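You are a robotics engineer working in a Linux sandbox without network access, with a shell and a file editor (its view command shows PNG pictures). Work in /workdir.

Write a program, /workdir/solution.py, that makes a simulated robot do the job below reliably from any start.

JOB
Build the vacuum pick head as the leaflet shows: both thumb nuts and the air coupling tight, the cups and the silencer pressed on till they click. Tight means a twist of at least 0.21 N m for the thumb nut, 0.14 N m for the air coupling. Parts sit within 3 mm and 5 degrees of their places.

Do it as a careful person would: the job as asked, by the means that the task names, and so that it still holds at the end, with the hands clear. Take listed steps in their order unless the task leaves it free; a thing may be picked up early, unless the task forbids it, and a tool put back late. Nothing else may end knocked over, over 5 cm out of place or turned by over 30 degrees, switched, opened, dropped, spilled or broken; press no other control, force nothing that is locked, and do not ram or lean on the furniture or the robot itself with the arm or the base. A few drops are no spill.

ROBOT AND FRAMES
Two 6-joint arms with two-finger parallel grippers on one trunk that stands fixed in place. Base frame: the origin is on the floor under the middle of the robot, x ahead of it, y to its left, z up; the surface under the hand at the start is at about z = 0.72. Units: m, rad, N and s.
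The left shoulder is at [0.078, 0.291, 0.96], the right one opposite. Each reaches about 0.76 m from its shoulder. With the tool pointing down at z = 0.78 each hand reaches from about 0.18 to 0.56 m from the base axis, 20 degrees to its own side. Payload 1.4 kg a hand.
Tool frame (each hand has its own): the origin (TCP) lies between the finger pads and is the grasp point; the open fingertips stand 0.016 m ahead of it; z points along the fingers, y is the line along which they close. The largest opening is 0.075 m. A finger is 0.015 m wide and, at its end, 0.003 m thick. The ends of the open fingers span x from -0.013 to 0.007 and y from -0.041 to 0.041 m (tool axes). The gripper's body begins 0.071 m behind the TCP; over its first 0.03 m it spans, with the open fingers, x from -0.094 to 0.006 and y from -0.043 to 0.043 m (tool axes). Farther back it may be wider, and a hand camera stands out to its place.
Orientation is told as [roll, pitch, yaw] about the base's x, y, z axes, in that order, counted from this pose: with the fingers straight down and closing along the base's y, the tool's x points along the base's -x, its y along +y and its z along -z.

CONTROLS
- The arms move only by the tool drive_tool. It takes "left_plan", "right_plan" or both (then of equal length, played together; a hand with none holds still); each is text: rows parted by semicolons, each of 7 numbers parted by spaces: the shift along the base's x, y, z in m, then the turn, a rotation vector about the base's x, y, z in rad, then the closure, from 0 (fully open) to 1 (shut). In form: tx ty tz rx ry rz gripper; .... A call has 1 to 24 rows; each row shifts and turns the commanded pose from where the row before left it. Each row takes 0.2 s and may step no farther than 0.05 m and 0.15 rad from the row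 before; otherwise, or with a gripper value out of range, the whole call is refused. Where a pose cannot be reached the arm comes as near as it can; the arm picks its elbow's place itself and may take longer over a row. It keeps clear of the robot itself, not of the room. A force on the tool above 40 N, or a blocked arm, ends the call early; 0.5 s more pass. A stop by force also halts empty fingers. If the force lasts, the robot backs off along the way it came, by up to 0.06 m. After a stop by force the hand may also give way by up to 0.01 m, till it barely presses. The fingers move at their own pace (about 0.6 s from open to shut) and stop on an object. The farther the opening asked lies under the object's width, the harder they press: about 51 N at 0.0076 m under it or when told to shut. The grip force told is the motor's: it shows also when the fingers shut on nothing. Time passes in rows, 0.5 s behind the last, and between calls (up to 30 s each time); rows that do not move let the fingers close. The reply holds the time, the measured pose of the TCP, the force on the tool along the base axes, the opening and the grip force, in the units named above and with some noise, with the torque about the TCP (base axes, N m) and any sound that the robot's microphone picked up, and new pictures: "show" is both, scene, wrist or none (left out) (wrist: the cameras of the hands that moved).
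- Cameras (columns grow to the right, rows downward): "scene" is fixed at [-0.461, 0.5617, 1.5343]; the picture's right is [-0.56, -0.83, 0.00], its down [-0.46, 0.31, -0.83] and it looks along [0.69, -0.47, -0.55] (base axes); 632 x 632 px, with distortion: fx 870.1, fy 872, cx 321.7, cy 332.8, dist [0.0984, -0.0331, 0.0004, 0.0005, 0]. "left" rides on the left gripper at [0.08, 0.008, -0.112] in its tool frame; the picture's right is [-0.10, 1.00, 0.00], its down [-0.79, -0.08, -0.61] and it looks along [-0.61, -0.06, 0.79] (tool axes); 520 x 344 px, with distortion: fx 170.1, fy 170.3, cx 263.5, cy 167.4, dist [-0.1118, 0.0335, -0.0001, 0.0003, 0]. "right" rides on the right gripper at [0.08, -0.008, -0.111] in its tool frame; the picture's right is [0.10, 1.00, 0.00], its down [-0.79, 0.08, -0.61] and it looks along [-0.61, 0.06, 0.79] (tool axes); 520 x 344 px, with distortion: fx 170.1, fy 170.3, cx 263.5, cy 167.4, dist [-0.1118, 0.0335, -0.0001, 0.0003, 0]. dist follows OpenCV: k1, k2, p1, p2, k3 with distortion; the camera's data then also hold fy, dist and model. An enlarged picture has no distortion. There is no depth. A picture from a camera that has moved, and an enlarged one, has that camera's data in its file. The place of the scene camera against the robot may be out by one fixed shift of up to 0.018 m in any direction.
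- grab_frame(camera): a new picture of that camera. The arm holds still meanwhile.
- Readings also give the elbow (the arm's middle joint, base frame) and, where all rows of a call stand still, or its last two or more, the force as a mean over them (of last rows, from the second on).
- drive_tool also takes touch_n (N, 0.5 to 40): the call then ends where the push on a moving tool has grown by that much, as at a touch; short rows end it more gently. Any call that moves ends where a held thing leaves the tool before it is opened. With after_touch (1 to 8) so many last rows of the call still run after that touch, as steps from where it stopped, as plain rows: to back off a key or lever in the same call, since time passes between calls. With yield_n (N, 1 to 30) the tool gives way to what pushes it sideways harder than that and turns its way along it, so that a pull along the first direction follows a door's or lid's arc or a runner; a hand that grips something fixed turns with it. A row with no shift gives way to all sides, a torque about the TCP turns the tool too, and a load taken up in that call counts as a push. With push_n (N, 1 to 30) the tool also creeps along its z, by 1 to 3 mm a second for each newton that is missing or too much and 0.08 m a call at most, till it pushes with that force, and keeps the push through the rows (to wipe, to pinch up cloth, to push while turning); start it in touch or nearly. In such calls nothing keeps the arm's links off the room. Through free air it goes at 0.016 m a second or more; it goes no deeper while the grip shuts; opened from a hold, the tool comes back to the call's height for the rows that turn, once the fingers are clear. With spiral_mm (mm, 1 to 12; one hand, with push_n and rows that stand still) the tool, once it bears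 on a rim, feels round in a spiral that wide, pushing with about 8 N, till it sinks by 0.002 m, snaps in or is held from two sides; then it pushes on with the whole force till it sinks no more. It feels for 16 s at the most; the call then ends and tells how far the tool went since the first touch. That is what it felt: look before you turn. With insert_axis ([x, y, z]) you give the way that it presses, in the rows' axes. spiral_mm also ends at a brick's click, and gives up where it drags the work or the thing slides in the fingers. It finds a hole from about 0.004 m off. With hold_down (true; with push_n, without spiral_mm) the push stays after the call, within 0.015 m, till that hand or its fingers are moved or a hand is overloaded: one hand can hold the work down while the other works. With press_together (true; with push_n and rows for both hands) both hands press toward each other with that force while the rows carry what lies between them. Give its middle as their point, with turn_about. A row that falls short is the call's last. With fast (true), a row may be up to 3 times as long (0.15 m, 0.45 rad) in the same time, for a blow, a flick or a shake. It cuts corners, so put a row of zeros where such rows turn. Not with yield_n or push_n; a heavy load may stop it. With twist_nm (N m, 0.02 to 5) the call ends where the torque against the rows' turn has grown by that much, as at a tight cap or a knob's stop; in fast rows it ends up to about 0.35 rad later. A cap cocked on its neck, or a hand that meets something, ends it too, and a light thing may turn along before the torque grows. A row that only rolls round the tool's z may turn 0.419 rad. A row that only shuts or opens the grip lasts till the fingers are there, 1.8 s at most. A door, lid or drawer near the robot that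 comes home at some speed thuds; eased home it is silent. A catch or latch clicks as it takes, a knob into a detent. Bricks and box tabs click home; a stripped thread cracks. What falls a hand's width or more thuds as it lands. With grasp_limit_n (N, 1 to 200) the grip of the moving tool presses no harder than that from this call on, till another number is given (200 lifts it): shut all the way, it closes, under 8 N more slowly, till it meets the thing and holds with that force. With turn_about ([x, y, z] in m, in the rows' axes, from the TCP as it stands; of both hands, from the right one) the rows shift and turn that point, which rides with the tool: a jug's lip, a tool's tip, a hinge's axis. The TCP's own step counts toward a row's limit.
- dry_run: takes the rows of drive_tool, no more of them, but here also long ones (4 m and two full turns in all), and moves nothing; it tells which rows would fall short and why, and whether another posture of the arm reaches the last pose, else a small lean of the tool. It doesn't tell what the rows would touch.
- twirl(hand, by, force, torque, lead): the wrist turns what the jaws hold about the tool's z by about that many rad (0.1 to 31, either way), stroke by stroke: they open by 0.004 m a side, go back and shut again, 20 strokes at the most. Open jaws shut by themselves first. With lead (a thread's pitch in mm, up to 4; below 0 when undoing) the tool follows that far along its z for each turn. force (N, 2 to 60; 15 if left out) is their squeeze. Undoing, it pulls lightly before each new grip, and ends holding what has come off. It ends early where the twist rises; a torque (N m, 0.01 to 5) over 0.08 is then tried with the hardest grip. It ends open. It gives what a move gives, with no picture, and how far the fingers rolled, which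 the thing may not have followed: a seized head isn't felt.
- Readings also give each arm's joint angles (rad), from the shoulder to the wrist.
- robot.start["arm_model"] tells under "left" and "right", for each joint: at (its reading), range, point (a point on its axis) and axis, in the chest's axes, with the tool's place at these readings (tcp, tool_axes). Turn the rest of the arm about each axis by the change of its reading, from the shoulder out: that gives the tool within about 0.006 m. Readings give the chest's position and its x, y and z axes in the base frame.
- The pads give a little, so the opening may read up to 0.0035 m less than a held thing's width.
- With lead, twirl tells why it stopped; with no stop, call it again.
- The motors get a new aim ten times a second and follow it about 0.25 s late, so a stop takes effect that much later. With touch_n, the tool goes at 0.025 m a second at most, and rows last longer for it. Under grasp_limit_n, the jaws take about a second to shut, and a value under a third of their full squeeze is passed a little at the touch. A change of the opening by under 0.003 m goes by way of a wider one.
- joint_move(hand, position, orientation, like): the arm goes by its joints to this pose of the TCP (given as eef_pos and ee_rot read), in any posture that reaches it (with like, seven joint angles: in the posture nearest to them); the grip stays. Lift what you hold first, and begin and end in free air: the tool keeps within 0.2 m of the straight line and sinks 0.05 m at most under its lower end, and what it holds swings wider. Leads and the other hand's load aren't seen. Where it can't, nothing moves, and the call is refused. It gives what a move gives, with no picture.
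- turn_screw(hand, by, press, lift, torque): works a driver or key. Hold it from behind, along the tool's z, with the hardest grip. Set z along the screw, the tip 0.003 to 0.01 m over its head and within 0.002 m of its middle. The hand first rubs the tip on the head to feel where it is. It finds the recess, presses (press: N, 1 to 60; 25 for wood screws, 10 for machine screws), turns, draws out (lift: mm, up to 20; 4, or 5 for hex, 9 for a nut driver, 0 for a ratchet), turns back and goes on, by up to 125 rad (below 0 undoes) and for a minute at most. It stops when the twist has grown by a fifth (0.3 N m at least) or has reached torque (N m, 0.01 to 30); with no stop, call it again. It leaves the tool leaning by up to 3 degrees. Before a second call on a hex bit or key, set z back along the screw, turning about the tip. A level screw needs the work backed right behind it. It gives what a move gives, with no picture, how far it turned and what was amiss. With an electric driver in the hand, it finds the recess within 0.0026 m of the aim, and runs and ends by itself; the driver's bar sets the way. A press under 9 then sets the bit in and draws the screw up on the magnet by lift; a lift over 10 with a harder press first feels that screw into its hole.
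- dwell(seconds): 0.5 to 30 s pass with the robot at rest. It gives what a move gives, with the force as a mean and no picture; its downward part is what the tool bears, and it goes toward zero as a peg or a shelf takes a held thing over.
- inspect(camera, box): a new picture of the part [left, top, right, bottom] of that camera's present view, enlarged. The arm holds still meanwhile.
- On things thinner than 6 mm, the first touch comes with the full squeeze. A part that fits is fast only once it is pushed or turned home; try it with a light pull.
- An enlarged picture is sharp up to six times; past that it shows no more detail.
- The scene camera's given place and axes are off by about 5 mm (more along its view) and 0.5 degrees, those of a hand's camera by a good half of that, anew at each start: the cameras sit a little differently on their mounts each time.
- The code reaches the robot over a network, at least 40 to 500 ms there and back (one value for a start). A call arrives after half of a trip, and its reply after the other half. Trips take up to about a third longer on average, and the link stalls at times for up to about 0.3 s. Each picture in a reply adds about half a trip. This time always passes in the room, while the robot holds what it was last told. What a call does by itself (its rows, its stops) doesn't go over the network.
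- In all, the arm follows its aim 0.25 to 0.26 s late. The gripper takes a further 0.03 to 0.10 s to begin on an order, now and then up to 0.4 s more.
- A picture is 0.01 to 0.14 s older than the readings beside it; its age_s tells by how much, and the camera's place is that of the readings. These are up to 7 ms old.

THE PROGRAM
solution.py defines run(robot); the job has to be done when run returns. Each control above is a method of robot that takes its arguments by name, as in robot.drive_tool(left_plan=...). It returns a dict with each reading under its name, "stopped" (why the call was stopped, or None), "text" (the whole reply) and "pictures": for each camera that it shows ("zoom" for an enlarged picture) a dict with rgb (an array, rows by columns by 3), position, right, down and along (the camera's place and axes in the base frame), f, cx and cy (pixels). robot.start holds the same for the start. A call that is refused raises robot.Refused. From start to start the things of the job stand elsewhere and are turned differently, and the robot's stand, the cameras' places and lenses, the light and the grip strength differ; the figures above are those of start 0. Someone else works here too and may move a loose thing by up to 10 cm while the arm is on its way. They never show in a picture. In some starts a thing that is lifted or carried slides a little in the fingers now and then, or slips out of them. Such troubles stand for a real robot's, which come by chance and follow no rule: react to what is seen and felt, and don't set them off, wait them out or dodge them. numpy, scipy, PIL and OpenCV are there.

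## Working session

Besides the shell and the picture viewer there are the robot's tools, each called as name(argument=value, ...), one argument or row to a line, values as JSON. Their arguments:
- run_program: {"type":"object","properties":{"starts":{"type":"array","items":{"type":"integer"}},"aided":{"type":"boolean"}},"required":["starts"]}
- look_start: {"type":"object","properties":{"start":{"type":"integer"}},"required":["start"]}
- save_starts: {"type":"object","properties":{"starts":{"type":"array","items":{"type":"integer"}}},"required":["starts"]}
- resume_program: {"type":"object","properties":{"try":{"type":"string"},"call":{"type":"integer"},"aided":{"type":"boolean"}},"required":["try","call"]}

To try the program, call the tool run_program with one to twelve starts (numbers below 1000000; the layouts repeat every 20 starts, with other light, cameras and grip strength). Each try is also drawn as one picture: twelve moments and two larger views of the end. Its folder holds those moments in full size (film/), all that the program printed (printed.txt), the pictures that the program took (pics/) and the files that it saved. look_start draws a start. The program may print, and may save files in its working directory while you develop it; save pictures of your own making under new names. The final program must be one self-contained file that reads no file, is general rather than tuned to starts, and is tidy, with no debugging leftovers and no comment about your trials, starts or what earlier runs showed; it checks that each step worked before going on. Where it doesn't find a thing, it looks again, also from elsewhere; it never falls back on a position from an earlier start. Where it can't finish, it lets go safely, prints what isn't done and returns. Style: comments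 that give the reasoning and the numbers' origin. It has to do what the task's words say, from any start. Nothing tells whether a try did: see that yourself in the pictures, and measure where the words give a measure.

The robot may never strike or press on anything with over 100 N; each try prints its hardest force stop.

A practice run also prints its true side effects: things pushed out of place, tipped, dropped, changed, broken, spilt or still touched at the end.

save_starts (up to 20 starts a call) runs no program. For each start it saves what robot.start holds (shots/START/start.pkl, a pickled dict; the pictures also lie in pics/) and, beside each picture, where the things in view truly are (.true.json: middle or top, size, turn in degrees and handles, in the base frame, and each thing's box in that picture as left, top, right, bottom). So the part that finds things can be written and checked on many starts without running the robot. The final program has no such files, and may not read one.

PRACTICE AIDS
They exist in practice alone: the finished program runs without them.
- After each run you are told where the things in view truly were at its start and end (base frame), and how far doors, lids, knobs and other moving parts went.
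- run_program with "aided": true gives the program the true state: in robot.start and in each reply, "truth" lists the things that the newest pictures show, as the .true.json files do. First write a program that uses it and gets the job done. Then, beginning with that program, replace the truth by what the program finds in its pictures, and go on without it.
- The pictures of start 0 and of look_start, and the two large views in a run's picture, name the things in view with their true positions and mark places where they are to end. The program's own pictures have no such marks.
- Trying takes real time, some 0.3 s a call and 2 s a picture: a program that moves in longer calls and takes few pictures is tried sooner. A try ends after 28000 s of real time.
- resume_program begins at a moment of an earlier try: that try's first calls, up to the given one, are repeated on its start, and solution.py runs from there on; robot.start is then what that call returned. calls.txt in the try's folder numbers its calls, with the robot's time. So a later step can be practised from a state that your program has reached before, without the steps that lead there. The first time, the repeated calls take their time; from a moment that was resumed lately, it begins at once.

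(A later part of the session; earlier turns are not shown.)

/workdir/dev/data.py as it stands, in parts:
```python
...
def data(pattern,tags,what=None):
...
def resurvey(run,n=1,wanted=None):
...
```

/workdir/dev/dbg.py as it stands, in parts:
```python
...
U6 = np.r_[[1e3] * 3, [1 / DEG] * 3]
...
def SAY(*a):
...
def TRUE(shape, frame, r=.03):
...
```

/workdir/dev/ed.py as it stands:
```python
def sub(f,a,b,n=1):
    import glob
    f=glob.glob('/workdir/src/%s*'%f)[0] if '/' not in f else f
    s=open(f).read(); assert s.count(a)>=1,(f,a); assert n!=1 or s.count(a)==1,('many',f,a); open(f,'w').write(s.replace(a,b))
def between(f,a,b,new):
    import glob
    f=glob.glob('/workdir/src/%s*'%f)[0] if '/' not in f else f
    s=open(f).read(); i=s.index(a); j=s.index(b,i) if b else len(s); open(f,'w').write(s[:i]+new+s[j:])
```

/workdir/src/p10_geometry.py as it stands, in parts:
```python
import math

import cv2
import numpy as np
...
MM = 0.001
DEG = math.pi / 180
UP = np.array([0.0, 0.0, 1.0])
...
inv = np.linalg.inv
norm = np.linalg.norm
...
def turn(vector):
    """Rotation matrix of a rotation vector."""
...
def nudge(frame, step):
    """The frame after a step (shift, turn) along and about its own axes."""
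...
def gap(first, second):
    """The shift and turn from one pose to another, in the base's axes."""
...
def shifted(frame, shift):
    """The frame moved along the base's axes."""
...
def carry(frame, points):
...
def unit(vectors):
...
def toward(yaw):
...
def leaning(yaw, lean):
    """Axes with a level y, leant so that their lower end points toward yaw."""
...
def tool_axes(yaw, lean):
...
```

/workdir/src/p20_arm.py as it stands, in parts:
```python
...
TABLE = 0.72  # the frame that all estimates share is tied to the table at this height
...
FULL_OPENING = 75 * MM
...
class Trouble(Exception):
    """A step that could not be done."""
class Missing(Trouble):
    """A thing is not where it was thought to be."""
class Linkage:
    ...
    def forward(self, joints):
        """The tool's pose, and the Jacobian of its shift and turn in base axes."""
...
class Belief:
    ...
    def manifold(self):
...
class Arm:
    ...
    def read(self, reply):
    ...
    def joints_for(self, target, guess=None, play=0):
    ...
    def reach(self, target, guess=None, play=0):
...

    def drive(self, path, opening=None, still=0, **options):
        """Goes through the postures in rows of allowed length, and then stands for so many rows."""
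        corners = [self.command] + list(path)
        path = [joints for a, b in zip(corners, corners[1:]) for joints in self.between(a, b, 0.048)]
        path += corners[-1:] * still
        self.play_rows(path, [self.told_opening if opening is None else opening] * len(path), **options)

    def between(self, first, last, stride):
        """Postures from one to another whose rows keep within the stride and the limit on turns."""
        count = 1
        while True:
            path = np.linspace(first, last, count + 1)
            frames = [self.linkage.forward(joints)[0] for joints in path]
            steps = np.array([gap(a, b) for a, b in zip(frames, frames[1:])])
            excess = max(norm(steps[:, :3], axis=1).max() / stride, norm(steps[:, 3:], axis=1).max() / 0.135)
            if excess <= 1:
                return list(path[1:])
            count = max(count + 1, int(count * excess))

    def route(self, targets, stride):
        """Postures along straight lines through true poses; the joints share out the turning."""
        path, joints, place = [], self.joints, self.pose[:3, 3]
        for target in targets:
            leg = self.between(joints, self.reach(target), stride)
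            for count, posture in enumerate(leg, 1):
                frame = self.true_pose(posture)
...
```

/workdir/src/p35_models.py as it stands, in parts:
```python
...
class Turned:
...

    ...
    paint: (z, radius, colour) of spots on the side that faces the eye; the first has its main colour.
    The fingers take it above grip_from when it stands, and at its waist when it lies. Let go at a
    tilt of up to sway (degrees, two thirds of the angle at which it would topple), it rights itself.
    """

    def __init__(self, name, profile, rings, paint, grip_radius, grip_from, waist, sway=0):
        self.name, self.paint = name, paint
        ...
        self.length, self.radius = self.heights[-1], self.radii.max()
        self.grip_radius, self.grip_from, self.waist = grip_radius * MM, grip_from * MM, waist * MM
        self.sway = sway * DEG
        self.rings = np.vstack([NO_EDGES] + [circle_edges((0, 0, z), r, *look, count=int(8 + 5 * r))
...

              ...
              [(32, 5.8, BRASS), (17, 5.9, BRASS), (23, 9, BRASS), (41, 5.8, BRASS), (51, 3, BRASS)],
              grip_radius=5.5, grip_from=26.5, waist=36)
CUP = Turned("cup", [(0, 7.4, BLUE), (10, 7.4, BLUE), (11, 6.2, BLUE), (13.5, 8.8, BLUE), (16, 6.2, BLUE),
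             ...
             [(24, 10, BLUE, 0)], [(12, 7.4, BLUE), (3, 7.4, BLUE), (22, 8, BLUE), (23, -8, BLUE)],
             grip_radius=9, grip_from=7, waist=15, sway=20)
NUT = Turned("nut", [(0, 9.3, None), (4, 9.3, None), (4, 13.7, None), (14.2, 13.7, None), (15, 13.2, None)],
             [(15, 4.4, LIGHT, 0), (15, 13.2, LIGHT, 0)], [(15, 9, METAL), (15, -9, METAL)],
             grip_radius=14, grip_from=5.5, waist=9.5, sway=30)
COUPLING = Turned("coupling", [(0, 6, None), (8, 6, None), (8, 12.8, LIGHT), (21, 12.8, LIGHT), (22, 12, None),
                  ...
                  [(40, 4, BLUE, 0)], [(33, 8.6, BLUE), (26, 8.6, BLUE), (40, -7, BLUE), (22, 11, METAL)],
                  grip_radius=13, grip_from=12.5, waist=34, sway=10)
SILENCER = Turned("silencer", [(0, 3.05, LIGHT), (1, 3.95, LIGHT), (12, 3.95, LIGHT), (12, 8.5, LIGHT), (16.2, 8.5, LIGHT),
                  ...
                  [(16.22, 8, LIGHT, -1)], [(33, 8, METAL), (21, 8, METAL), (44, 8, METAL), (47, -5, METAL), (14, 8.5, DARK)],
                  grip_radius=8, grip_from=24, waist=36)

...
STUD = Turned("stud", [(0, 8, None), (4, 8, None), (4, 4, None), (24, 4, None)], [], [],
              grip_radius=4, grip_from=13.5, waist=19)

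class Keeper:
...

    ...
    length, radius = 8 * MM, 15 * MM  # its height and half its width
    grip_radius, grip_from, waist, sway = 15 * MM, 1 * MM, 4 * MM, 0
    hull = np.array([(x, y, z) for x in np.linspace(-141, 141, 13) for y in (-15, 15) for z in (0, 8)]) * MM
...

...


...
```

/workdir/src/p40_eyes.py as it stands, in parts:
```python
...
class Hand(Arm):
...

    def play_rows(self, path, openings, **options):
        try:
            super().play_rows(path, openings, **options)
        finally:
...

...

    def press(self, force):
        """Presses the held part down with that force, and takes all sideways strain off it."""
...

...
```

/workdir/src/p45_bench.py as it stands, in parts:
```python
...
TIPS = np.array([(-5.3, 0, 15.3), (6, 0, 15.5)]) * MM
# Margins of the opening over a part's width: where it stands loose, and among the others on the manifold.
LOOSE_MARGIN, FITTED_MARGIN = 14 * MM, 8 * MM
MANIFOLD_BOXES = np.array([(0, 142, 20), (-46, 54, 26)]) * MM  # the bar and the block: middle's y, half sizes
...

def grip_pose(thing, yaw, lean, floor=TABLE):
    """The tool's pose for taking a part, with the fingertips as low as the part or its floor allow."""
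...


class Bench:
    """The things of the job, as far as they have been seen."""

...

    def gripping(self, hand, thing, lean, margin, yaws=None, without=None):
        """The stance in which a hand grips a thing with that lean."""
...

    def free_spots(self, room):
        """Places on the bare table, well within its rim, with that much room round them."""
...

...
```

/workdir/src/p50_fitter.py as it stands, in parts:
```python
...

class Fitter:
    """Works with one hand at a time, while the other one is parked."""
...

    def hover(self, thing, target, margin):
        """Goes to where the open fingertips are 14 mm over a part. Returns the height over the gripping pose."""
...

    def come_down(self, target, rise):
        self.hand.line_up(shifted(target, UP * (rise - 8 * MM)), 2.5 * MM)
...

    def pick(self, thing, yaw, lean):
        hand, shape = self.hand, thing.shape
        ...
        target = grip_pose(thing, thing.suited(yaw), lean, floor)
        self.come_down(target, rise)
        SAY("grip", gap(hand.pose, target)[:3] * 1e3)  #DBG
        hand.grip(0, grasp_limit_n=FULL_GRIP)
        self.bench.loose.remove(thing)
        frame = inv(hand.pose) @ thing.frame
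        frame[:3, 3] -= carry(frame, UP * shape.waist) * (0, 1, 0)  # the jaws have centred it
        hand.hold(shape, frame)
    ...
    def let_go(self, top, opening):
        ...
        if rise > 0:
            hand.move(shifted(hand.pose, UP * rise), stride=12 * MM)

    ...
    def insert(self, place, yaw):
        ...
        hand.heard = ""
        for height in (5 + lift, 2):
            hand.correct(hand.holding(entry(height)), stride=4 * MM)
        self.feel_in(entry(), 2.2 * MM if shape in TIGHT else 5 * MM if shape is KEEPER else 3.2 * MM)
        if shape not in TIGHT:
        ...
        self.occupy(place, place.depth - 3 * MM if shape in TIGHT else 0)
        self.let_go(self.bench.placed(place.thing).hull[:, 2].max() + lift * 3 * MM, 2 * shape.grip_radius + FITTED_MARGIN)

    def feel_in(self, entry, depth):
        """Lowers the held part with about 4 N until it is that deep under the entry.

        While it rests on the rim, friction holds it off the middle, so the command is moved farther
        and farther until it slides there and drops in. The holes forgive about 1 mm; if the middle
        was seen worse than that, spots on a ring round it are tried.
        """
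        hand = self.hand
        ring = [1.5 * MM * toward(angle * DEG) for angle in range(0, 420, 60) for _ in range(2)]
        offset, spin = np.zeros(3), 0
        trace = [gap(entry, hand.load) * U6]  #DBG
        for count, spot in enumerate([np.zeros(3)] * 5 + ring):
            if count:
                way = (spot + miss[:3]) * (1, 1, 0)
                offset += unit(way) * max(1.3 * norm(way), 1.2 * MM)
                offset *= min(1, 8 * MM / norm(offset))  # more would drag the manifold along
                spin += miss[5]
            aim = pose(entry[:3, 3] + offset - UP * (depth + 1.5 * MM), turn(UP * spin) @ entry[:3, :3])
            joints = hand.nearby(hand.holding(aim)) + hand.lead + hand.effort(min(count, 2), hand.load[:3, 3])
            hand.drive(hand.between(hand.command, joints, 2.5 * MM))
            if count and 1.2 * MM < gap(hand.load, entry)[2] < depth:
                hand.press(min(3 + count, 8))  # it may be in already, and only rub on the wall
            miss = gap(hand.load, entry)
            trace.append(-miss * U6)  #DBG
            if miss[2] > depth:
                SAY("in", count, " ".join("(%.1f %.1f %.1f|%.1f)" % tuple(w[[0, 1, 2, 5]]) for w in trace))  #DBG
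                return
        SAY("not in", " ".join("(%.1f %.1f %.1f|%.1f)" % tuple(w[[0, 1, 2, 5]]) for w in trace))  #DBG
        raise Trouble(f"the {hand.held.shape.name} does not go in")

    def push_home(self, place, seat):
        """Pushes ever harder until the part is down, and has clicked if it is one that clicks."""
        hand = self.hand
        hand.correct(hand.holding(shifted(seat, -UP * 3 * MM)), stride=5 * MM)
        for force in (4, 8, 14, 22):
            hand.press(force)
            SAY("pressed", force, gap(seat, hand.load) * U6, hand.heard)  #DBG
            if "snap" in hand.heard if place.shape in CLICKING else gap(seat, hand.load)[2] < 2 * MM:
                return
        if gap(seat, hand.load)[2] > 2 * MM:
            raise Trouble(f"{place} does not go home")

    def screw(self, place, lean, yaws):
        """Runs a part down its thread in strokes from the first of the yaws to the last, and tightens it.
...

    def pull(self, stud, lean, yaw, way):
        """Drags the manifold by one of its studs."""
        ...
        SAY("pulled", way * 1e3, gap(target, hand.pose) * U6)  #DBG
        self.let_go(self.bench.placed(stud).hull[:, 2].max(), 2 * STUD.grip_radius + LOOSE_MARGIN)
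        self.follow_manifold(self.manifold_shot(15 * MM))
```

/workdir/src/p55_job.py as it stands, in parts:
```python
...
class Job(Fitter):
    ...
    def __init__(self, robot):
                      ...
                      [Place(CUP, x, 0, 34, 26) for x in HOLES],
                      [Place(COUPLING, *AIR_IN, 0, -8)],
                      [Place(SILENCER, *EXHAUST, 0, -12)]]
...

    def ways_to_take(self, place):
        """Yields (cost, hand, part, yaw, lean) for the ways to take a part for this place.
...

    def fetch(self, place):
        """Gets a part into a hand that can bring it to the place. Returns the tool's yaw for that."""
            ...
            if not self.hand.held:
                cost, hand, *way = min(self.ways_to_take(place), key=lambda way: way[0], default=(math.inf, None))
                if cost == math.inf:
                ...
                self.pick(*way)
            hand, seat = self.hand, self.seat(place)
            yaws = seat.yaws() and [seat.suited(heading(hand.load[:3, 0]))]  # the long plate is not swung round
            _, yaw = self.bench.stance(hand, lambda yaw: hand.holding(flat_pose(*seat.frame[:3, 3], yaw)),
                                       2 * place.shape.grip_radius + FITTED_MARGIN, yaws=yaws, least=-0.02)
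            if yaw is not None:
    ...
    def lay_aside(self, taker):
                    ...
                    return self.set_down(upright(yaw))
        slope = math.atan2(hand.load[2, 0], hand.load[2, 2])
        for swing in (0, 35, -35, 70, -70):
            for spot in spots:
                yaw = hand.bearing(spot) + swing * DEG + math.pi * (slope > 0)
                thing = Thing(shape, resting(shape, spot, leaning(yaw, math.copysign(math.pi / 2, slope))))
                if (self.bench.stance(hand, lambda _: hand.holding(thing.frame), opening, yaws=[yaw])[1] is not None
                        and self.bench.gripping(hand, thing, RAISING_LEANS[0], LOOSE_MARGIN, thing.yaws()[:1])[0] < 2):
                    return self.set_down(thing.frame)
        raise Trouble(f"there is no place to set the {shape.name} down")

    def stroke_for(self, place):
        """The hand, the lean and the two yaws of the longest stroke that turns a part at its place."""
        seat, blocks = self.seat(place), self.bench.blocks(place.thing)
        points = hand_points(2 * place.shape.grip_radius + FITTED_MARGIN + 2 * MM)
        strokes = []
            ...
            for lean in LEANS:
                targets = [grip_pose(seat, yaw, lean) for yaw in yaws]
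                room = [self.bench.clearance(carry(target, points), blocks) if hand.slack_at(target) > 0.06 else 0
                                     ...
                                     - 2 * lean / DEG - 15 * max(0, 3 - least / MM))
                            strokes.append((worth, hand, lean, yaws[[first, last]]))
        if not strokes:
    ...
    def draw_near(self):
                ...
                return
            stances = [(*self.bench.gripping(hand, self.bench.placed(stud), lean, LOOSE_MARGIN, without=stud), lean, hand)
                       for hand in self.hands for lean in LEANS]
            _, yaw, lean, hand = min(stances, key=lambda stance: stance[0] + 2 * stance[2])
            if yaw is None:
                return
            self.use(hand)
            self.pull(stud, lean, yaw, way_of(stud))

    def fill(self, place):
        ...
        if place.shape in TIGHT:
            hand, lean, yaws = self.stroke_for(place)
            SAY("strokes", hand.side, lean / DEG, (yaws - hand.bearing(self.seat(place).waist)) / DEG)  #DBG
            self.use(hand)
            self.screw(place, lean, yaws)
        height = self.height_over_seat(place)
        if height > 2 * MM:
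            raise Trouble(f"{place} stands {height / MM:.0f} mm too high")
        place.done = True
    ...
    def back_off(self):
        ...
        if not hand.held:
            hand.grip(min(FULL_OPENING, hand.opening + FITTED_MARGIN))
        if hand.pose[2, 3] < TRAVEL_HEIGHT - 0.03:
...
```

View /workdir/view/o.jpg

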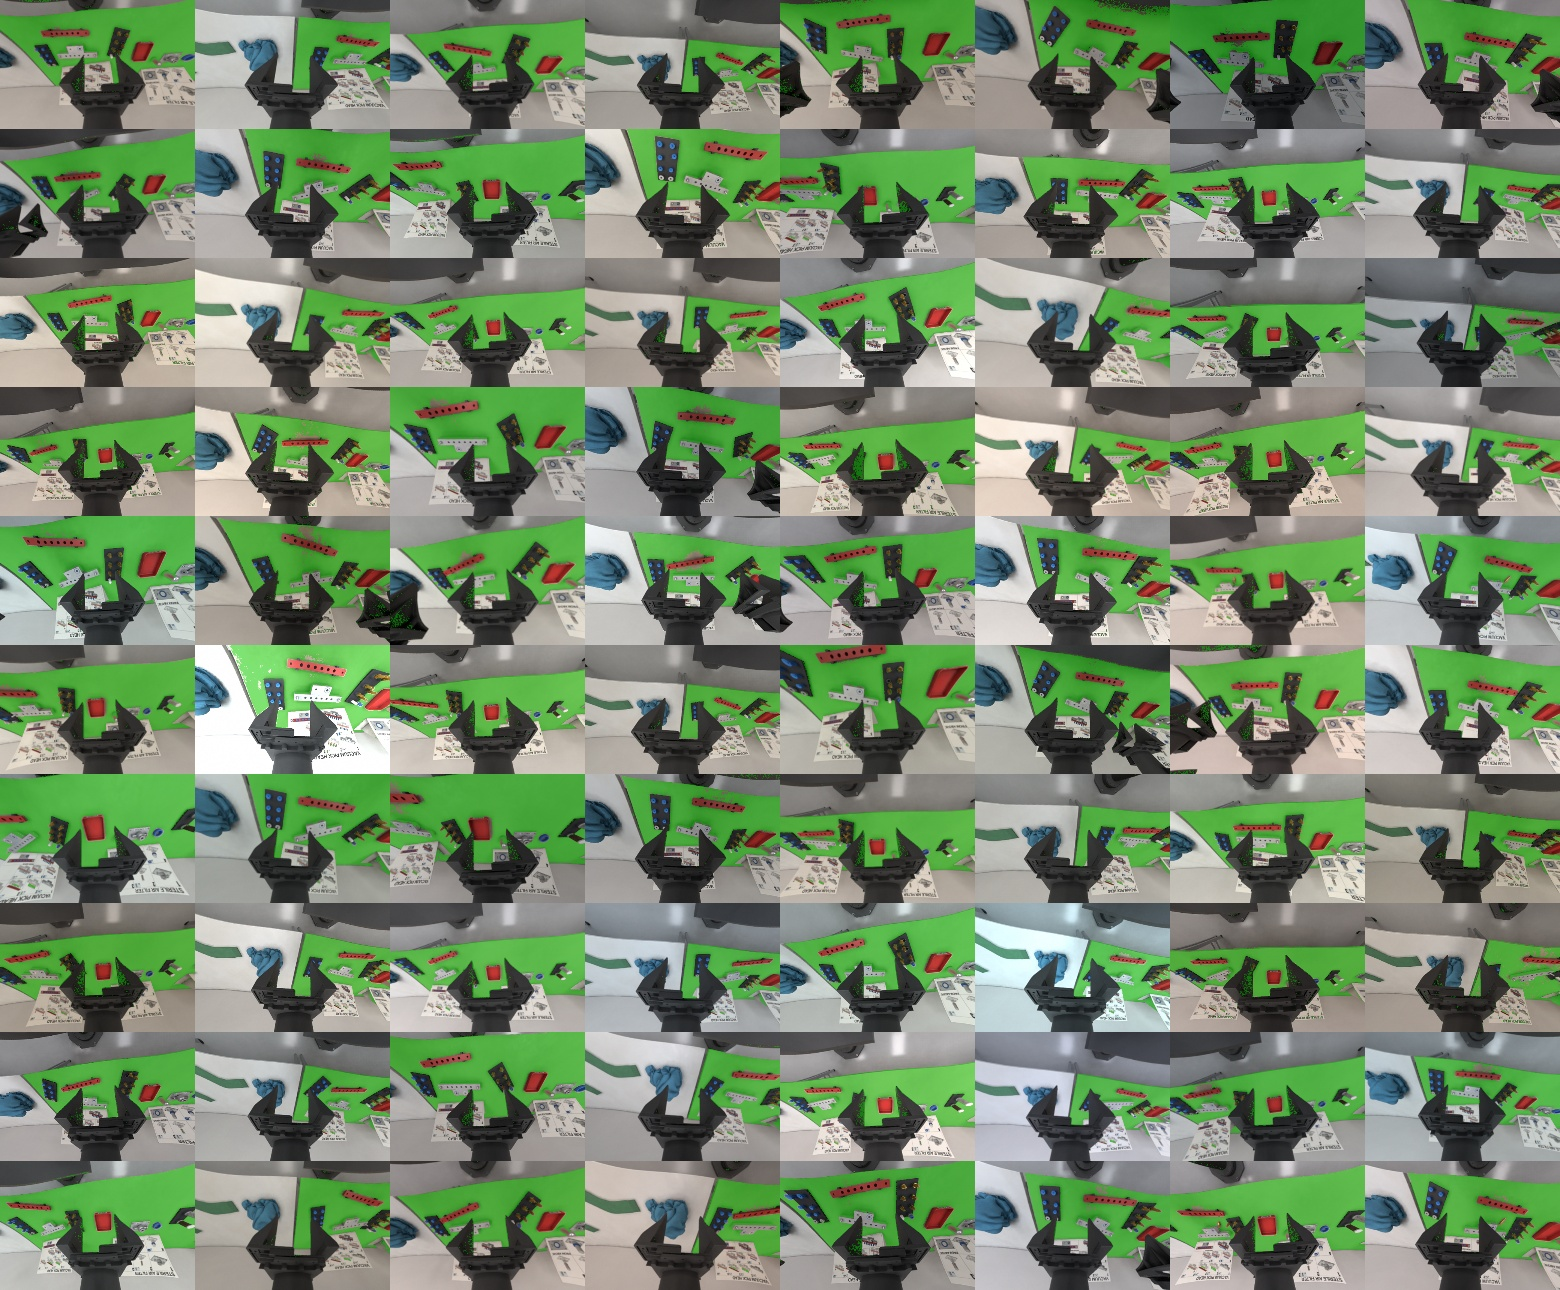

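```bash
cd /workdir && python3 - <<'E'
exec(open('dev/ed.py').read())
# ---- arm
between('p20','    def play_rows(self','    def between(self','''    def drive(self, path, opening=None, still=0, **options):
        """Commands the joints through the postures, and then stands for so many rows.

        Returns whether a limit on the twist among the options has ended the move.
        """
        corners = [self.command] + list(path)
        path = corners[:1] + [joints for a, b in zip(corners, corners[1:]) for joints in self.between(a, b, 0.048)]
        path += corners[-1:] * still
        self.told_opening = self.told_opening if opening is None else opening
        frames = [self.linkage.forward(joints)[0] for joints in path]
        rows = [" ".join(f"{v:.6f}" for v in (*gap(a, b), 1 - self.told_opening / FULL_OPENING))
                for a, b in zip(frames, frames[1:])]
        for first in range(0, len(rows), 24):  # the most rows that a call takes
            reply = self.call("drive_tool", **{self.side + "_plan": ";".join(rows[first:first + 24])}, **options)
            self.command, self.settled = path[:first + 25][-1], False
            self.read(reply)
            if reply["stopped"] or "out of reach" in reply["text"]:
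                self.command = self.joints.copy()  # the robot goes on from where it has got to
                if "twist_nm" in options and any(word in str(reply["stopped"]) for word in ("twist", "torque")):
                    return True
                if reply["stopped"] or first + 24 < len(rows):
                    raise Trouble(f"the {self.side} hand was stopped: {reply['stopped'] or 'out of reach'}")
        return False

''')
sub('p40','''    def play_rows(self, path, openings, **options):
        try:
            super().play_rows(path, openings, **options)''','''    def drive(self, path, opening=None, still=0, **options):
        try:
            return super().drive(path, opening, still, **options)''')
# ---- models
sub('p35','''    The fingers take it above grip_from when it stands, and at its waist when it lies. Let go at a
    tilt of up to sway (degrees, two thirds of the angle at which it would topple), it rights itself.''','''    The fingers take it within grip_span when it stands, and at one of the waists, best the first, when it lies.
    Let go at a tilt of up to sway (degrees, two thirds of the angle at which it would topple), it rights itself.''')
sub('p35','grip_radius, grip_from, waist, sway=0):','grip_radius, grip_span, waists, sway=0):')
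sub('p35','''        self.grip_radius, self.grip_from, self.waist = grip_radius * MM, grip_from * MM, waist * MM
        self.sway = sway * DEG''','''        self.grip_radius, self.grip_span, self.waists = grip_radius * MM, np.array(grip_span) * MM, np.array(waists) * MM
        self.waist, self.sway = self.waists[0], sway * DEG''')
sub('p35','grip_from=26.5, waist=36','grip_span=(26.5, 45), waists=(36, 41, 9)')
sub('p35','grip_from=7, waist=15','grip_span=(7, 24), waists=(15,)')
sub('p35','grip_from=5.5, waist=9.5','grip_span=(4, 14), waists=(9.5,)')
sub('p35','grip_from=12.5, waist=34','grip_span=(11.5, 21), waists=(34, 15)')
sub('p35','grip_from=24, waist=36','grip_span=(24, 46), waists=(36, 28, 42)')
sub('p35','grip_from=13.5, waist=19','grip_span=(13.5, 24), waists=(19,)')
sub('p35','grip_radius, grip_from, waist, sway = 15 * MM, 1 * MM, 4 * MM, 0','grip_radius, waist, waists, sway = 15 * MM, 4 * MM, [4 * MM], 0')
# ---- bench
between('p45','def grip_pose(','class Bench:','''class Grip(NamedTuple):
    """A way to take a part. The margin is that of the opening; the waist counts only if the part lies."""

    lean: float
    margin: float = LOOSE_MARGIN
    waist: float = 0.0

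    def opening(self, shape):
        return 2 * shape.grip_radius + self.margin

    def pose(self, thing, yaw, floor=TABLE):
        """The tool's pose, with the fingertips as low as the part or its floor allow."""
        axes = tool_axes(yaw, self.lean)
        dip = -((TIPS - PAD) @ axes[2]).min()
        if thing.shape is KEEPER:
            # The farther the arm has to lean, the nearer to its own end it takes the plate.
            spot = thing.frame[:3, 3] + UP * (1 * MM + dip) - toward(yaw) * 2 * MM * self.lean / DEG
        elif thing.stands:
            # The middle of a short span is kept midway between the edges of the leaning pads.
            low, high = thing.shape.grip_span
            spot = carry(thing.frame, UP * (low + dip))
            spot -= toward(yaw) * math.tan(self.lean) * max(0, dip - (high - low) / 2)
        else:
            spot = carry(thing.frame, UP * self.waist)
            spot[2] = max(spot[2], floor + 1.5 * MM + dip)
        return pose(spot - axes @ PAD, axes)


''')
sub('p45','''# Margins of the opening over a part's width: where it stands loose, and among the others on the manifold.
LOOSE_MARGIN, FITTED_MARGIN = 14 * MM, 8 * MM''','''# Margins of the opening over a part's width: where there is room, while swinging round it, and among others.
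LOOSE_MARGIN, SWING_MARGIN, CLOSE_MARGIN = 14 * MM, 10 * MM, 8 * MM''')
between('p45','    def gripping(','    def free_spots','''    def gripping(self, hand, thing, grip, yaws=None, without=None):
        """The stance in which a hand takes that grip on a thing."""
        floor = self.floor(thing.waist)
        return self.stance(hand, lambda yaw: grip.pose(thing, yaw, floor), grip.opening(thing.shape),
                           without or thing, yaws or thing.yaws())

''')
sub('p10','import math\n','import math\nfrom typing import NamedTuple\n')
# ---- fitter
between('p50','    def hover(self','    def come_down','''    def hover(self, thing, target, grip):
        """Goes to where the open fingertips are 14 mm over a part. Returns the height over the gripping pose."""
        rise = thing.hull[:, 2].max() - carry(target, TIPS)[:, 2].min() + 14 * MM
        self.hand.travel(shifted(target, UP * rise), opening=grip.opening(thing.shape))
        return rise

''')
between('p50','    def pick(self','        self.come_down(target, rise)','''    def pick(self, thing, grip, yaw):
        hand, shape = self.hand, thing.shape
        floor = self.bench.floor(thing.waist)
        rise = self.hover(thing, grip.pose(thing, yaw, floor), grip)
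        self.locate(thing)
        target = grip.pose(thing, thing.suited(yaw), floor)
''')
sub('p50','carry(frame, UP * shape.waist) * (0, 1, 0)','carry(frame, UP * grip.waist) * (0, 1, 0)')
sub('p50','hand.move(shifted(hand.pose, UP * rise), stride=12 * MM)','hand.move(hand.eased(shifted(hand.pose, UP * rise)), stride=12 * MM)')
sub('p50','''        for height in (5 + lift, 2):
            hand.correct(hand.holding(entry(height)), stride=4 * MM)
''','''        hand.correct(hand.holding(entry(5 + lift)), stride=4 * MM)
''')
sub('p50','2 * shape.grip_radius + FITTED_MARGIN)','2 * shape.grip_radius + CLOSE_MARGIN)')
between('p50','    def feel_in(','    def push_home','''    def feel_in(self, entry, depth):
        """Lowers the held part until it is that deep under the entry.

        The holes forgive about 1 mm, and are seen to about as much. Where the part stays on the rim,
        the hole is not; it is then lifted and tried where the hole now most likely is.
        """
        spots = np.moveaxis(np.mgrid[-20:21, -20:21, 0:1][..., 0], 0, 2) * 0.25 * MM
        chance = np.exp(-0.5 * (norm(spots, axis=2) / (1.4 * MM)) ** 2)
        for _ in range(12):
            aim = shifted(entry, spots.reshape(-1, 3)[cv2.GaussianBlur(chance, (0, 0), 3).argmax()])
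            self.hand.line_up(self.hand.holding(shifted(aim, UP * 2.5 * MM)), 1.2 * MM, stride=4 * MM)
            trace = [gap(entry, aim) * U6, gap(entry, self.hand.load) * U6]  #DBG
            for rest in self.nudges(aim, depth):
                trace.append(gap(entry, rest) * U6)  #DBG
                way = gap(entry, rest)[:3]
                if -way[2] > depth:
                    SAY("in", _, " ".join("(%.1f %.1f %.1f|%.1f)" % tuple(w[[0, 1, 2, 5]]) for w in trace))  #DBG
                    return
                chance *= 1 - 0.5 * np.exp(-(norm((spots - way)[..., :2], axis=2) / MM) ** 4)
            SAY("not in", " ".join("(%.1f %.1f %.1f|%.1f)" % tuple(w[[0, 1, 2, 5]]) for w in trace))  #DBG
        raise Trouble(f"the {self.hand.held.shape.name} does not go in")

    def nudges(self, aim, depth):
        """Sets the held part down with about 4 N, and yields its frame after that and after each nudge.

        Friction holds it off the aim, so the command is moved farther and farther until it slides there.
        """
        hand, offset, spin = self.hand, np.zeros(3), 0
        for count in range(4):
            pushed = pose(aim[:3, 3] + offset - UP * (depth + 1.5 * MM), turn(UP * spin) @ aim[:3, :3])
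            joints = hand.nearby(hand.holding(pushed)) + hand.lead + hand.effort(min(count, 2), hand.load[:3, 3])
            hand.drive(hand.between(hand.command, joints, 2.5 * MM))
            if count and 1.2 * MM < gap(hand.load, aim)[2] < depth:
                hand.press(2 + 2 * count)  # it may be in already, and only rub on the wall
            yield hand.load
            miss = gap(hand.load, aim)
            way = miss[:3] * (1, 1, 0)
            offset += unit(way) * np.clip(1.3 * norm(way), 1.2 * MM, 3 * MM)  # more would drag the manifold along
            spin += miss[5]

''')
between('p50','    def screw(','    def pull(','''    def screw(self, place, grip, yaws):
        """Runs a part down its thread in strokes from the first of the yaws to the last, and tightens it."""
        hand, shape, thing = self.hand, place.shape, place.thing
        stroke = PITCH * (yaws[0] - yaws[1]) / (2 * math.pi)
        at = lambda yaw: grip.pose(self.bench.placed(thing), yaw)
        rise = self.hover(self.bench.placed(thing), at(np.mean(yaws)), grip)
        height = self.height_over_seat(place)
        thing.frame = place.frame @ pose(UP * height)
        self.come_down(at(np.mean(yaws)), rise)
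        crank, snug = Crank(hand, at, yaws), False
        while height > -2.5 * MM:  # the fingers lose up to a tenth of a stroke
            crank.wind_back(grip.opening(shape))
            SAY("stroke", height * 1e3, gap(at(yaws[0]), hand.pose) * U6, TRUE(shape, hand.pose))  #DBG
            hand.grip(0, grasp_limit_n=FULL_GRIP)
            if hand.opening < 1.6 * shape.grip_radius:
                raise Missing(f"{place} is not between the fingers")
            # The stop on the twist comes late, so the strokes that may meet the seat are slow.
            snug = snug or crank.swing(yaws[1], 0.12 if height > stroke + 0.5 * MM else 0.06, twist_nm=0.1)
            SAY("   end", snug, hand.twist, (crank.yaw - yaws[1]) / DEG, gap(at(crank.yaw), hand.pose) * U6, TRUE(shape, hand.pose))  #DBG
            if snug or hand.twist > 0.15:
                twist = crank.tighten(TIGHT[shape] + 0.14)
                if twist > TIGHT[shape] + 0.09:  # a weak grip may slip before the full margin
                    thing.frame = place.frame
                    return self.let_go(self.bench.placed(thing).hull[:, 2].max(), grip.opening(shape))
                snug = twist > 0.12
            height -= stroke
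            thing.frame = place.frame @ pose(UP * max(height, 0))
        raise Trouble(f"{place} does not get tight")

''')
between('p50','    def pull(','        self.come_down(target, rise)\n        hand.grip(0, grasp_limit_n=FULL_GRIP)\n        # The soft','''    def pull(self, stud, grip, yaw, way):
        """Drags the manifold by one of its studs."""
        hand = self.hand
        rise = self.hover(self.bench.placed(stud), grip.pose(self.bench.placed(stud), yaw), grip)
        self.follow_manifold(self.manifold_shot(5 * MM))
        target = grip.pose(self.bench.placed(stud), yaw)
''')
sub('p50','2 * STUD.grip_radius + LOOSE_MARGIN)','grip.opening(STUD))')
sub('p50','class Fitter:','''class Crank:
    """Swings a hand about the axis of a part on its thread. at(yaw) gives the tool's pose.

    The camera's weight bends the soft wrist differently at each yaw, by up to 3 mm at the fingers.
    So the commands' lead is learnt with open jaws, in the middle of the stroke and at both ends.
    """

    def __init__(self, hand, at, yaws):
        self.hand, self.at = hand, at
        self.stations = np.linspace(*yaws, 3)
        self.leads = np.tile(hand.lead, (3, 1))
        self.yaw = self.stations[1]
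        for end in (2, 0):
            self.swing(self.stations[end], 0.12)
            self.leads[end] = hand.command - hand.joints

    def swing(self, last, step, **options):
        """Turns to that yaw in rows of that step (rad). Returns whether the twist has stopped it."""
        hand = self.hand
        lead = np.polyfit(self.stations, self.leads, 2)
        joints, path = hand.joints, [hand.command] if "opening" in options else []
        for yaw in np.linspace(self.yaw, last, int(abs(last - self.yaw) / step) + 2)[1:]:
            joints = hand.reach(self.at(yaw), joints)
            path.append(joints + np.polyval(lead, yaw))
        stopped = hand.drive(path, **options)
        self.yaw = last + gap(self.at(last), hand.pose)[5] * stopped
        return stopped

    def wind_back(self, opening):
        """Opens, and goes to the beginning of the stroke."""
        hand, target = self.hand, self.at(self.stations[0])
        self.swing(self.stations[0], 0.12, opening=opening)
        hand.lead = self.leads[0] + 0.3 * (hand.command - hand.joints - self.leads[0])
        for _ in range(3):
            if norm(gap(hand.pose, target)[:3]) > 1.5 * MM:
                hand.correct(target)
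        self.leads[0] = hand.lead

    def tighten(self, twist):
        """Turns on in small steps until the mean of three twists is that high, or the stroke ends. Returns the mean.

        On a free thread the twist reads up to 0.08 N m, and it scatters by 0.04, hence the means and margins.
        The manifold only begins to turn along at 0.55 N m.
        """
        twists = [0, 0, self.hand.twist]
        while self.yaw > self.stations[2] and np.mean(twists[-3:]) < twist:
            self.swing(self.yaw - (0.03 if twists[-1] > 0.13 else 0.06), 0.12, still=1)
            twists.append(self.hand.twist)
            SAY("tighten", self.hand.twist, (self.hand.command - self.hand.joints) * 1e3, TRUE(None, self.hand.pose))  #DBG
        return np.mean(twists[-3:]) if np.mean(twists[-3:]) >= twist else max(np.mean(twists[-8:]), min(twists[-1], 0.2))


class Fitter:''')
# ---- job
sub('p55','Place(COUPLING, *AIR_IN, 0, -8)','Place(COUPLING, *AIR_IN, 0, -8.8)')
between('p55','    def ways_to_take(','    def fetch(','''    def ways_to_take(self, place, margin):
        """Yields (cost, hand, part, grip, yaw) for the ways to take a part for this place.

        Best is a grip that also suits the place. Otherwise the part will be set down and taken anew.
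        """
        shape = place.shape
        things = [thing for thing in self.bench.loose if thing.shape is shape]
        on_manifold = [thing for thing in things if self.bench.floor(thing.waist) > TABLE + 30 * MM]
        things = on_manifold or things  # those are in the way
        for hand in self.hands:
            for lean in LEANS:
                putting = self.bench.gripping(hand, self.seat(place), Grip(lean, CLOSE_MARGIN))[0]
                for thing in things:
                    for rank, waist in enumerate(shape.waists[:1] if thing.stands else shape.waists):
                        grip = Grip(lean, margin, waist)
                        cost, yaw = self.bench.gripping(hand, thing, grip)
                        cost += 2 * lean + 2 * hand.distance(thing.waist) + 0.5 * rank
                        yield cost + (min(putting, 10) if thing.stands else 30), hand, thing, grip, yaw
            for thing in things:
                for lean in () if thing.stands else RAISING_LEANS:
                    grip = Grip(lean, margin, shape.waist)
                    cost, yaw = self.bench.gripping(hand, thing, grip, thing.yaws()[:1])
                    yield cost + 20 - 2 * lean, hand, thing, grip, yaw

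    def take(self, place):
        """Picks up a part for this place; with less margin round it only if nothing else will do."""
        for margin in (LOOSE_MARGIN, CLOSE_MARGIN):
            cost, hand, *way = min(self.ways_to_take(place, margin), key=lambda way: way[0], default=(math.inf, None))
            if cost < math.inf:
                SAY("plan", str(place), hand.side, cost, way[0].waist, way[2] / DEG, way[1].lean / DEG, way[1][1:])  #DBG
                self.use(hand)
                return self.pick(*way)
        raise Missing(f"no {place.shape.name} is found within reach")

''')
between('p55','''                cost, hand, *way = min(self.ways_to_take(place), key''','            hand, seat = self.hand, self.seat(place)','''                self.take(place)
''')
sub('p55','2 * place.shape.grip_radius + FITTED_MARGIN, yaws','2 * place.shape.grip_radius + CLOSE_MARGIN, yaws')
sub('p55','hand.opening + FITTED_MARGIN','hand.opening + CLOSE_MARGIN')
sub('p55','"""The hand, the lean and the two yaws','"""The hand, the grip and the two yaws')
sub('p55','2 * place.shape.grip_radius + FITTED_MARGIN + 2 * MM','2 * place.shape.grip_radius + SWING_MARGIN')
sub('p55','''                targets = [grip_pose(seat, yaw, lean) for yaw in yaws]''','''                grip = Grip(lean, SWING_MARGIN)
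                targets = [grip.pose(seat, yaw) for yaw in yaws]''')
sub('p55','strokes.append((worth, hand, lean,','strokes.append((worth, hand, grip,')
between('p55','            stances = [(*self.bench.gripping','            if yaw is None:','''            stances = [(*self.bench.gripping(hand, self.bench.placed(stud), Grip(lean), without=stud), lean, hand)
                       for hand in self.hands for lean in LEANS]
            _, yaw, lean, hand = min(stances, key=lambda stance: stance[0] + 2 * stance[2])
''')
sub('p55','self.pull(stud, lean,','self.pull(stud, Grip(lean),')
sub('p55','hand, lean, yaws = self.stroke_for(place)','hand, grip, yaws = self.stroke_for(place)')
sub('p55','hand.side, lean / DEG, (yaws','hand.side, grip.lean / DEG, (yaws')
sub('p55','self.screw(place, lean, yaws)','self.screw(place, grip, yaws)')
sub('p55','''        if height > 2 * MM:
            raise Trouble(f"{place} stands {height / MM:.0f} mm too high")''','''        if height > 1.5 * MM:  # seated parts measure up to 0.8 mm
            raise Trouble(f"{place} stands {height / MM:.0f} mm too high")''')
between('p55','        slope = math.atan2(hand.load[2, 0]','    def stroke_for','''        slope = math.atan2(hand.load[2, 0], hand.load[2, 2])
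        raising = Grip(RAISING_LEANS[0], waist=shape.waist)
        for swing in (0, 35, -35, 70, -70):
            for spot in spots:
                yaw = hand.bearing(spot) + swing * DEG + math.pi * (slope > 0)
                thing = Thing(shape, resting(shape, spot, leaning(yaw, math.copysign(math.pi / 2, slope))))
                frame = hand.clear_of_table(thing.frame)
                if (self.bench.stance(hand, lambda _: hand.holding(frame), opening, yaws=[yaw])[1] is not None
                        and self.bench.gripping(hand, thing, raising, thing.yaws()[:1])[0] < 2):
                    return self.set_down(frame)
        raise Trouble(f"there is no place to set the {shape.name} down")

''')
sub('p40','''    def press(self, force):''','''    def clear_of_table(self, frame):
        """A frame for the held part, raised as far as the fingertips would reach into the table."""
        return shifted(frame, UP * max(0, TABLE - carry(self.holding(frame), TIPS)[:, 2].min()))

    def press(self, force):''')
E
grep -n "FITTED_MARGIN\|grip_pose\|grip_from\|play_rows" src/*; grep -h DONE runs/031*/trace.txt | awk '{n[$5]++; if(!($5 in mx)||$12>mx[$5])mx[$5]=$12; if(!($5 in mn)||$12<mn[$5])mn[$5]=$12} END{for(k in n)print k,n[k],mn[k],mx[k]}'
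cat > dev/b10.py <<'E'
exec(open('/workdir/dev/data.py').read())
def fake(J):
    J.use=lambda h: setattr(J,'hand',h); J.pick=lambda *w: None; J.set_down=lambda f: print('set down',f[:3,3],f[:3,2])
J=resurvey('031_start26',2); fake(J)
k=[k for k in data('031_start26',('part',),'stem') if k['n']==287][0]
for t in J.bench.loose:
    if not t.stands: t.frame=k['camera']@k['frame']; print(t.frame[:3,3],t.frame[:3,2])
J.take(J.steps[0][2])
D=data('031_start33',('load',),'cup'); k=D[-1]
J=resurvey('031_start33',1); fake(J); h=J.hand=J.hands[0]
J.bench.loose=[t for t in J.bench.loose if t.shape in (COUPLING,SILENCER)]
h.joints=h.joints_for(k['camera']@inv(h.eye)); h.hold(CUP,h.eye@k['frame']); print(h.held.frame)
J.lay_aside(h)
E
python3 dev/b10.py
```

```text
nut 18 -0.14 0.82
coupling 8 -1.04 -0.57
cup 53 -0.46 1.51
silencer 6 -0.15 0.49
keeper 11 -2.82 -0.24
stem 71 -1.13 0.49
[0 0s] keeper [0.65, 0.72]
[0.41 0.18 0.74] [ 0.94  0.3  -0.13]
[0 0s] plan the stem at -16 mm along the manifold left 34.22 [0.445 0.194 0.738] 17.67 8.00 (0.014, np.float64(0.009000000000000001))
[0 0s] keeper [0.61, 0.79]
[[-0.11 -0.06 -0.99  0.01]
 [ 0.    1.   -0.06  0.  ]
 [ 0.99 -0.01 -0.11  0.01]
 [ 0.    0.    0.    1.  ]]Traceback (most recent call last):
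  File "/workdir/dev/b10.py", line 13, in <module>
    J.lay_aside(h)
    ~~~~~~~~~~~^^^
  File "/workdir/src/p55_job.py", line 172, in lay_aside
    raise Trouble(f"there is no place to set the {shape.name} down")
Trouble: there is no place to set the cup down
```

```bash
cd /workdir && cat > dev/b11.py <<'E'
exec(open('/workdir/dev/data.py').read())
D=data('031_start33',('load',),'cup'); k=D[-1]
J=resurvey('031_start33',1); h=J.hand=J.hands[0]
print(h.linkage.low/DEG,h.linkage.high/DEG)
J.bench.loose=[t for t in J.bench.loose if t.shape in (COUPLING,SILENCER)]
h.joints=h.joints_for(k['camera']@inv(h.eye)); h.hold(CUP,h.eye@k['frame'])
spots=J.bench.free_spots(.03); spots=spots[h.distance(spots)>.24]; spots=spots[np.argsort(h.distance(spots))][:120:8]
print('foot dir rel bearing',np.arange(-180,180,20))
for s in spots:
    a=[];b=[]
    for sw in np.arange(-180,180,20):
        yaw=h.bearing(s)+sw*DEG+math.pi
        th=Thing(CUP,resting(CUP,s,leaning(yaw,-math.pi/2))); f=h.clear_of_table(th.frame)
        a.append(J.bench.stance(h,lambda _:h.holding(f),.034,yaws=[yaw])[1] is not None)
        b.append(min(J.bench.gripping(g,th,Grip(RAISING_LEANS[0],waist=CUP.waist),th.yaws()[:1])[0] for g in [h])<2)
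    print(s[:2],'%.2f'%h.distance(s),''.join('.x'[int(v)] for v in a),''.join('.x'[int(v)] for v in b))
E
python3 dev/b11.py
```

```text
[0 0s] keeper [0.61, 0.79]
[-148.  -88.    2.  -88.    2. -118.] [173. 118. 175.  88. 178. 118.]
foot dir rel bearing [-180 -160 -140 -120 -100  -80  -60  -40  -20    0   20   40   60   80  100  120  140  160]
[ 0.3  -0.28] 0.24 xxxxxxx.....xxxxxx .....xx.....xx....
[ 0.28 -0.16] 0.26 xxxxx.......xxxxxx ...........xxx....
[ 0.32 -0.14] 0.31 xxxxxxx.....xxxxxx .....x....xxxx....
[ 0.4  -0.14] 0.38 .x..xxx.....xxxxx. .....xxxxxxxxx....
[ 0.36 -0.02] 0.41 xxxxxxx.....xxxxxx .....xxxxxxxxx....
[0.38 0.  ] 0.44 xxxxxxx.....xxxxxx ......xxx.xxx.....
[0.34 0.06] 0.46 .xxxxxx.....xxxxxx .....x..xxxxx.....
[0.4  0.04] 0.48 ...xxxx.....x..... .....x.xxxxx......
[0.38 0.08] 0.50 ....xxx.....xxx... .....xxxxxxx......
[0.4  0.08] 0.51 ....xxx.....x..... .....xxxxxxx......
[ 0.54 -0.1 ] 0.52 .....xx.....xx.... .......xxxxxxx....
[0.32 0.16] 0.53 .....xx.....xx.... .........xxxx.....
[0.34 0.16] 0.54 ......x.....x..... ........xxxx......
[ 0.56 -0.06] 0.55 .................. .......xxxxxx.....
[ 0.58 -0.08] 0.56 .................. ..........xxx.....
```

```bash
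cd /workdir && python3 - <<'E'
exec(open('dev/ed.py').read())
between('p55','        raising = Grip(RAISING_LEANS[0]','    def stroke_for','''        for swing in sorted(np.arange(-160, 181, 20), key=abs):
            for spot in spots[::2]:
                yaw = hand.bearing(spot) + swing * DEG + math.pi * (slope < 0)
                thing = Thing(shape, resting(shape, spot, leaning(yaw, math.copysign(math.pi / 2, slope))))
                frame = hand.clear_of_table(thing.frame)
                if self.bench.stance(hand, lambda _: hand.holding(frame), opening, yaws=[yaw])[1] is None:
                    continue
                raising = self.bench.gripping(hand, thing, Grip(RAISING_LEANS[0], waist=shape.waist), thing.yaws()[:1])[0]
                if raising < 1.5 or abs(swing) > 90:  # turned farther it cannot be raised, but it is out of the hand
                    return self.set_down(frame)
        raise Trouble(f"there is no place to set the {shape.name} down")

''')
sub('p55','''        if height > 1.5 * MM:  # seated parts measure up to 0.8 mm''','''        if height > (1.4 if place.shape in TIGHT else 2.2) * MM:  # the measure scatters by 0.3 mm, and 0.5 on the cups''')
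E
python3 dev/b10.py | tail -2
cat > dev/e23.py <<'E'
def _work(self):
    self.prepare()
    self.persist(self.draw_near)
    for place in (self.steps[1][0], self.steps[2][0], self.steps[2][1], self.steps[4][0], self.steps[5][0]):
        self.persist(lambda: self.fill(place), place)
    self.places = []
Job.work = _work
E
python3 build.py dev/e23.py
```

```text
 [ 0.    0.    0.    1.  ]]
set down [ 0.31 -0.29  0.73] [-0.57  0.82  0.  ]
2140 lines
```

run_program(
  starts=[21,20],
  aided=true,
)

```text
start 21: the program ran to its end; ended at 1116 s after 496 calls; force stops 0; side effects: none; picture: runs/033_start21/film.png
truly, at the start (base frame, m): vacuum manifold middle [0.562, -0.06, 0.749], turned -79.0 degrees; brass stem middle [0.381, 0.243, 0.759], turned -106.0 degrees; brass stem middle [0.368, 0.194, 0.759], turned -106.0 degrees; brass stem middle [0.43, 0.229, 0.759], turned -106.0 degrees; brass stem middle [0.428, 0.192, 0.759], turned -140.0 degrees; brass stem middle [0.478, 0.215, 0.759], turned -106.0 degrees; brass stem middle [0.464, 0.167, 0.759], turned -106.0 degrees; keeper plate middle [0.411, -0.079, 0.74], turned -105.0 degrees; suction cup middle [0.437, -0.312, 0.744], turned -77.0 degrees; suction cup middle [0.448, -0.361, 0.744], turned -77.0 degrees; suction cup middle [0.485, -0.301, 0.744], turned -77.0 degrees; suction cup middle [0.496, -0.35, 0.744], turned -77.0 degrees; suction cup middle [0.534, -0.29, 0.744], turned -77.0 degrees; suction cup middle [0.545, -0.338, 0.744], turned -77.0 degrees; thumb nut middle [0.583, -0.279, 0.739], turned -77.0 degrees; thumb nut middle [0.594, -0.327, 0.739], turned -77.0 degrees
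truly, at the end (base frame, m): vacuum manifold middle [0.529, -0.064, 0.749], turned -70.0 degrees; brass stem middle [0.382, 0.242, 0.759], turned -106.0 degrees; brass stem middle [0.368, 0.194, 0.759], turned -106.0 degrees; brass stem middle [0.43, 0.229, 0.759], turned -106.0 degrees; brass stem middle [0.428, 0.192, 0.759], turned -140.0 degrees; brass stem middle [0.478, 0.215, 0.759], turned -106.0 degrees; brass stem middle [0.464, 0.167, 0.759], turned -106.0 degrees; keeper plate middle [0.553, -0.055, 0.762], turned -70.0 degrees; suction cup middle [0.437, -0.312, 0.744], turned -77.0 degrees; suction cup middle [0.448, -0.361, 0.744], turned -77.0 degrees; suction cup middle [0.485, -0.301, 0.744], turned -77.0 degrees; suction cup middle [0.496, -0.349, 0.744], turned -77.0 degrees; suction cup middle [0.534, -0.29, 0.744], turned -77.0 degrees; suction cup middle [0.545, -0.338, 0.744], turned -77.0 degrees; thumb nut middle [0.51, 0.063, 0.773], turned -78.0 degrees; thumb nut middle [0.597, -0.174, 0.773], turned -102.0 degrees
The pick head is built.

start 20: the program ran to its end; ended at 936 s after 435 calls; force stops 0; side effects: none; picture: runs/033_start20/film.png
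truly, at the start (base frame, m): vacuum manifold middle [0.42, -0.013, 0.749], turned -92.0 degrees; brass stem middle [0.325, 0.308, 0.759], turned -103.0 degrees; brass stem middle [0.314, 0.259, 0.759], turned -103.0 degrees; brass stem middle [0.392, 0.293, 0.759], turned 161.0 degrees; brass stem middle [0.362, 0.248, 0.759], turned -103.0 degrees; brass stem middle [0.433, 0.273, 0.759], turned 150.0 degrees; brass stem middle [0.411, 0.236, 0.759], turned -103.0 degrees; keeper plate middle [0.294, -0.051, 0.74], turned -95.0 degrees; suction cup middle [0.377, -0.239, 0.744], turned -90.0 degrees; suction cup middle [0.377, -0.289, 0.744], turned -90.0 degrees; suction cup middle [0.427, -0.239, 0.744], turned -90.0 degrees; suction cup middle [0.427, -0.289, 0.744], turned -90.0 degrees; suction cup middle [0.477, -0.239, 0.744], turned -90.0 degrees; suction cup middle [0.47, -0.28, 0.744], turned -123.0 degrees; thumb nut middle [0.527, -0.239, 0.739], turned -90.0 degrees; thumb nut middle [0.527, -0.289, 0.739], turned -90.0 degrees
truly, at the end (base frame, m): vacuum manifold middle [0.42, -0.013, 0.749], turned -92.0 degrees; brass stem middle [0.325, 0.308, 0.759], turned -103.0 degrees; brass stem middle [0.314, 0.259, 0.759], turned -103.0 degrees; brass stem middle [0.392, 0.293, 0.759], turned 161.0 degrees; brass stem middle [0.362, 0.248, 0.759], turned -103.0 degrees; brass stem middle [0.433, 0.273, 0.759], turned 150.0 degrees; brass stem middle [0.411, 0.236, 0.759], turned -103.0 degrees; keeper plate middle [0.447, -0.014, 0.762], turned -92.0 degrees; suction cup middle [0.377, -0.239, 0.744], turned -90.0 degrees; suction cup middle [0.377, -0.289, 0.744], turned -90.0 degrees; suction cup middle [0.427, -0.239, 0.744], turned -90.0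 degrees; suction cup middle [0.427, -0.289, 0.744], turned -90.0 degrees; suction cup middle [0.477, -0.239, 0.744], turned -90.0 degrees; suction cup middle [0.47, -0.28, 0.744], turned -123.0 degrees; thumb nut middle [0.441, -0.14, 0.773], turned -112.0 degrees; thumb nut middle [0.45, 0.112, 0.773], turned -80.0 degrees
The pick head is built.
```

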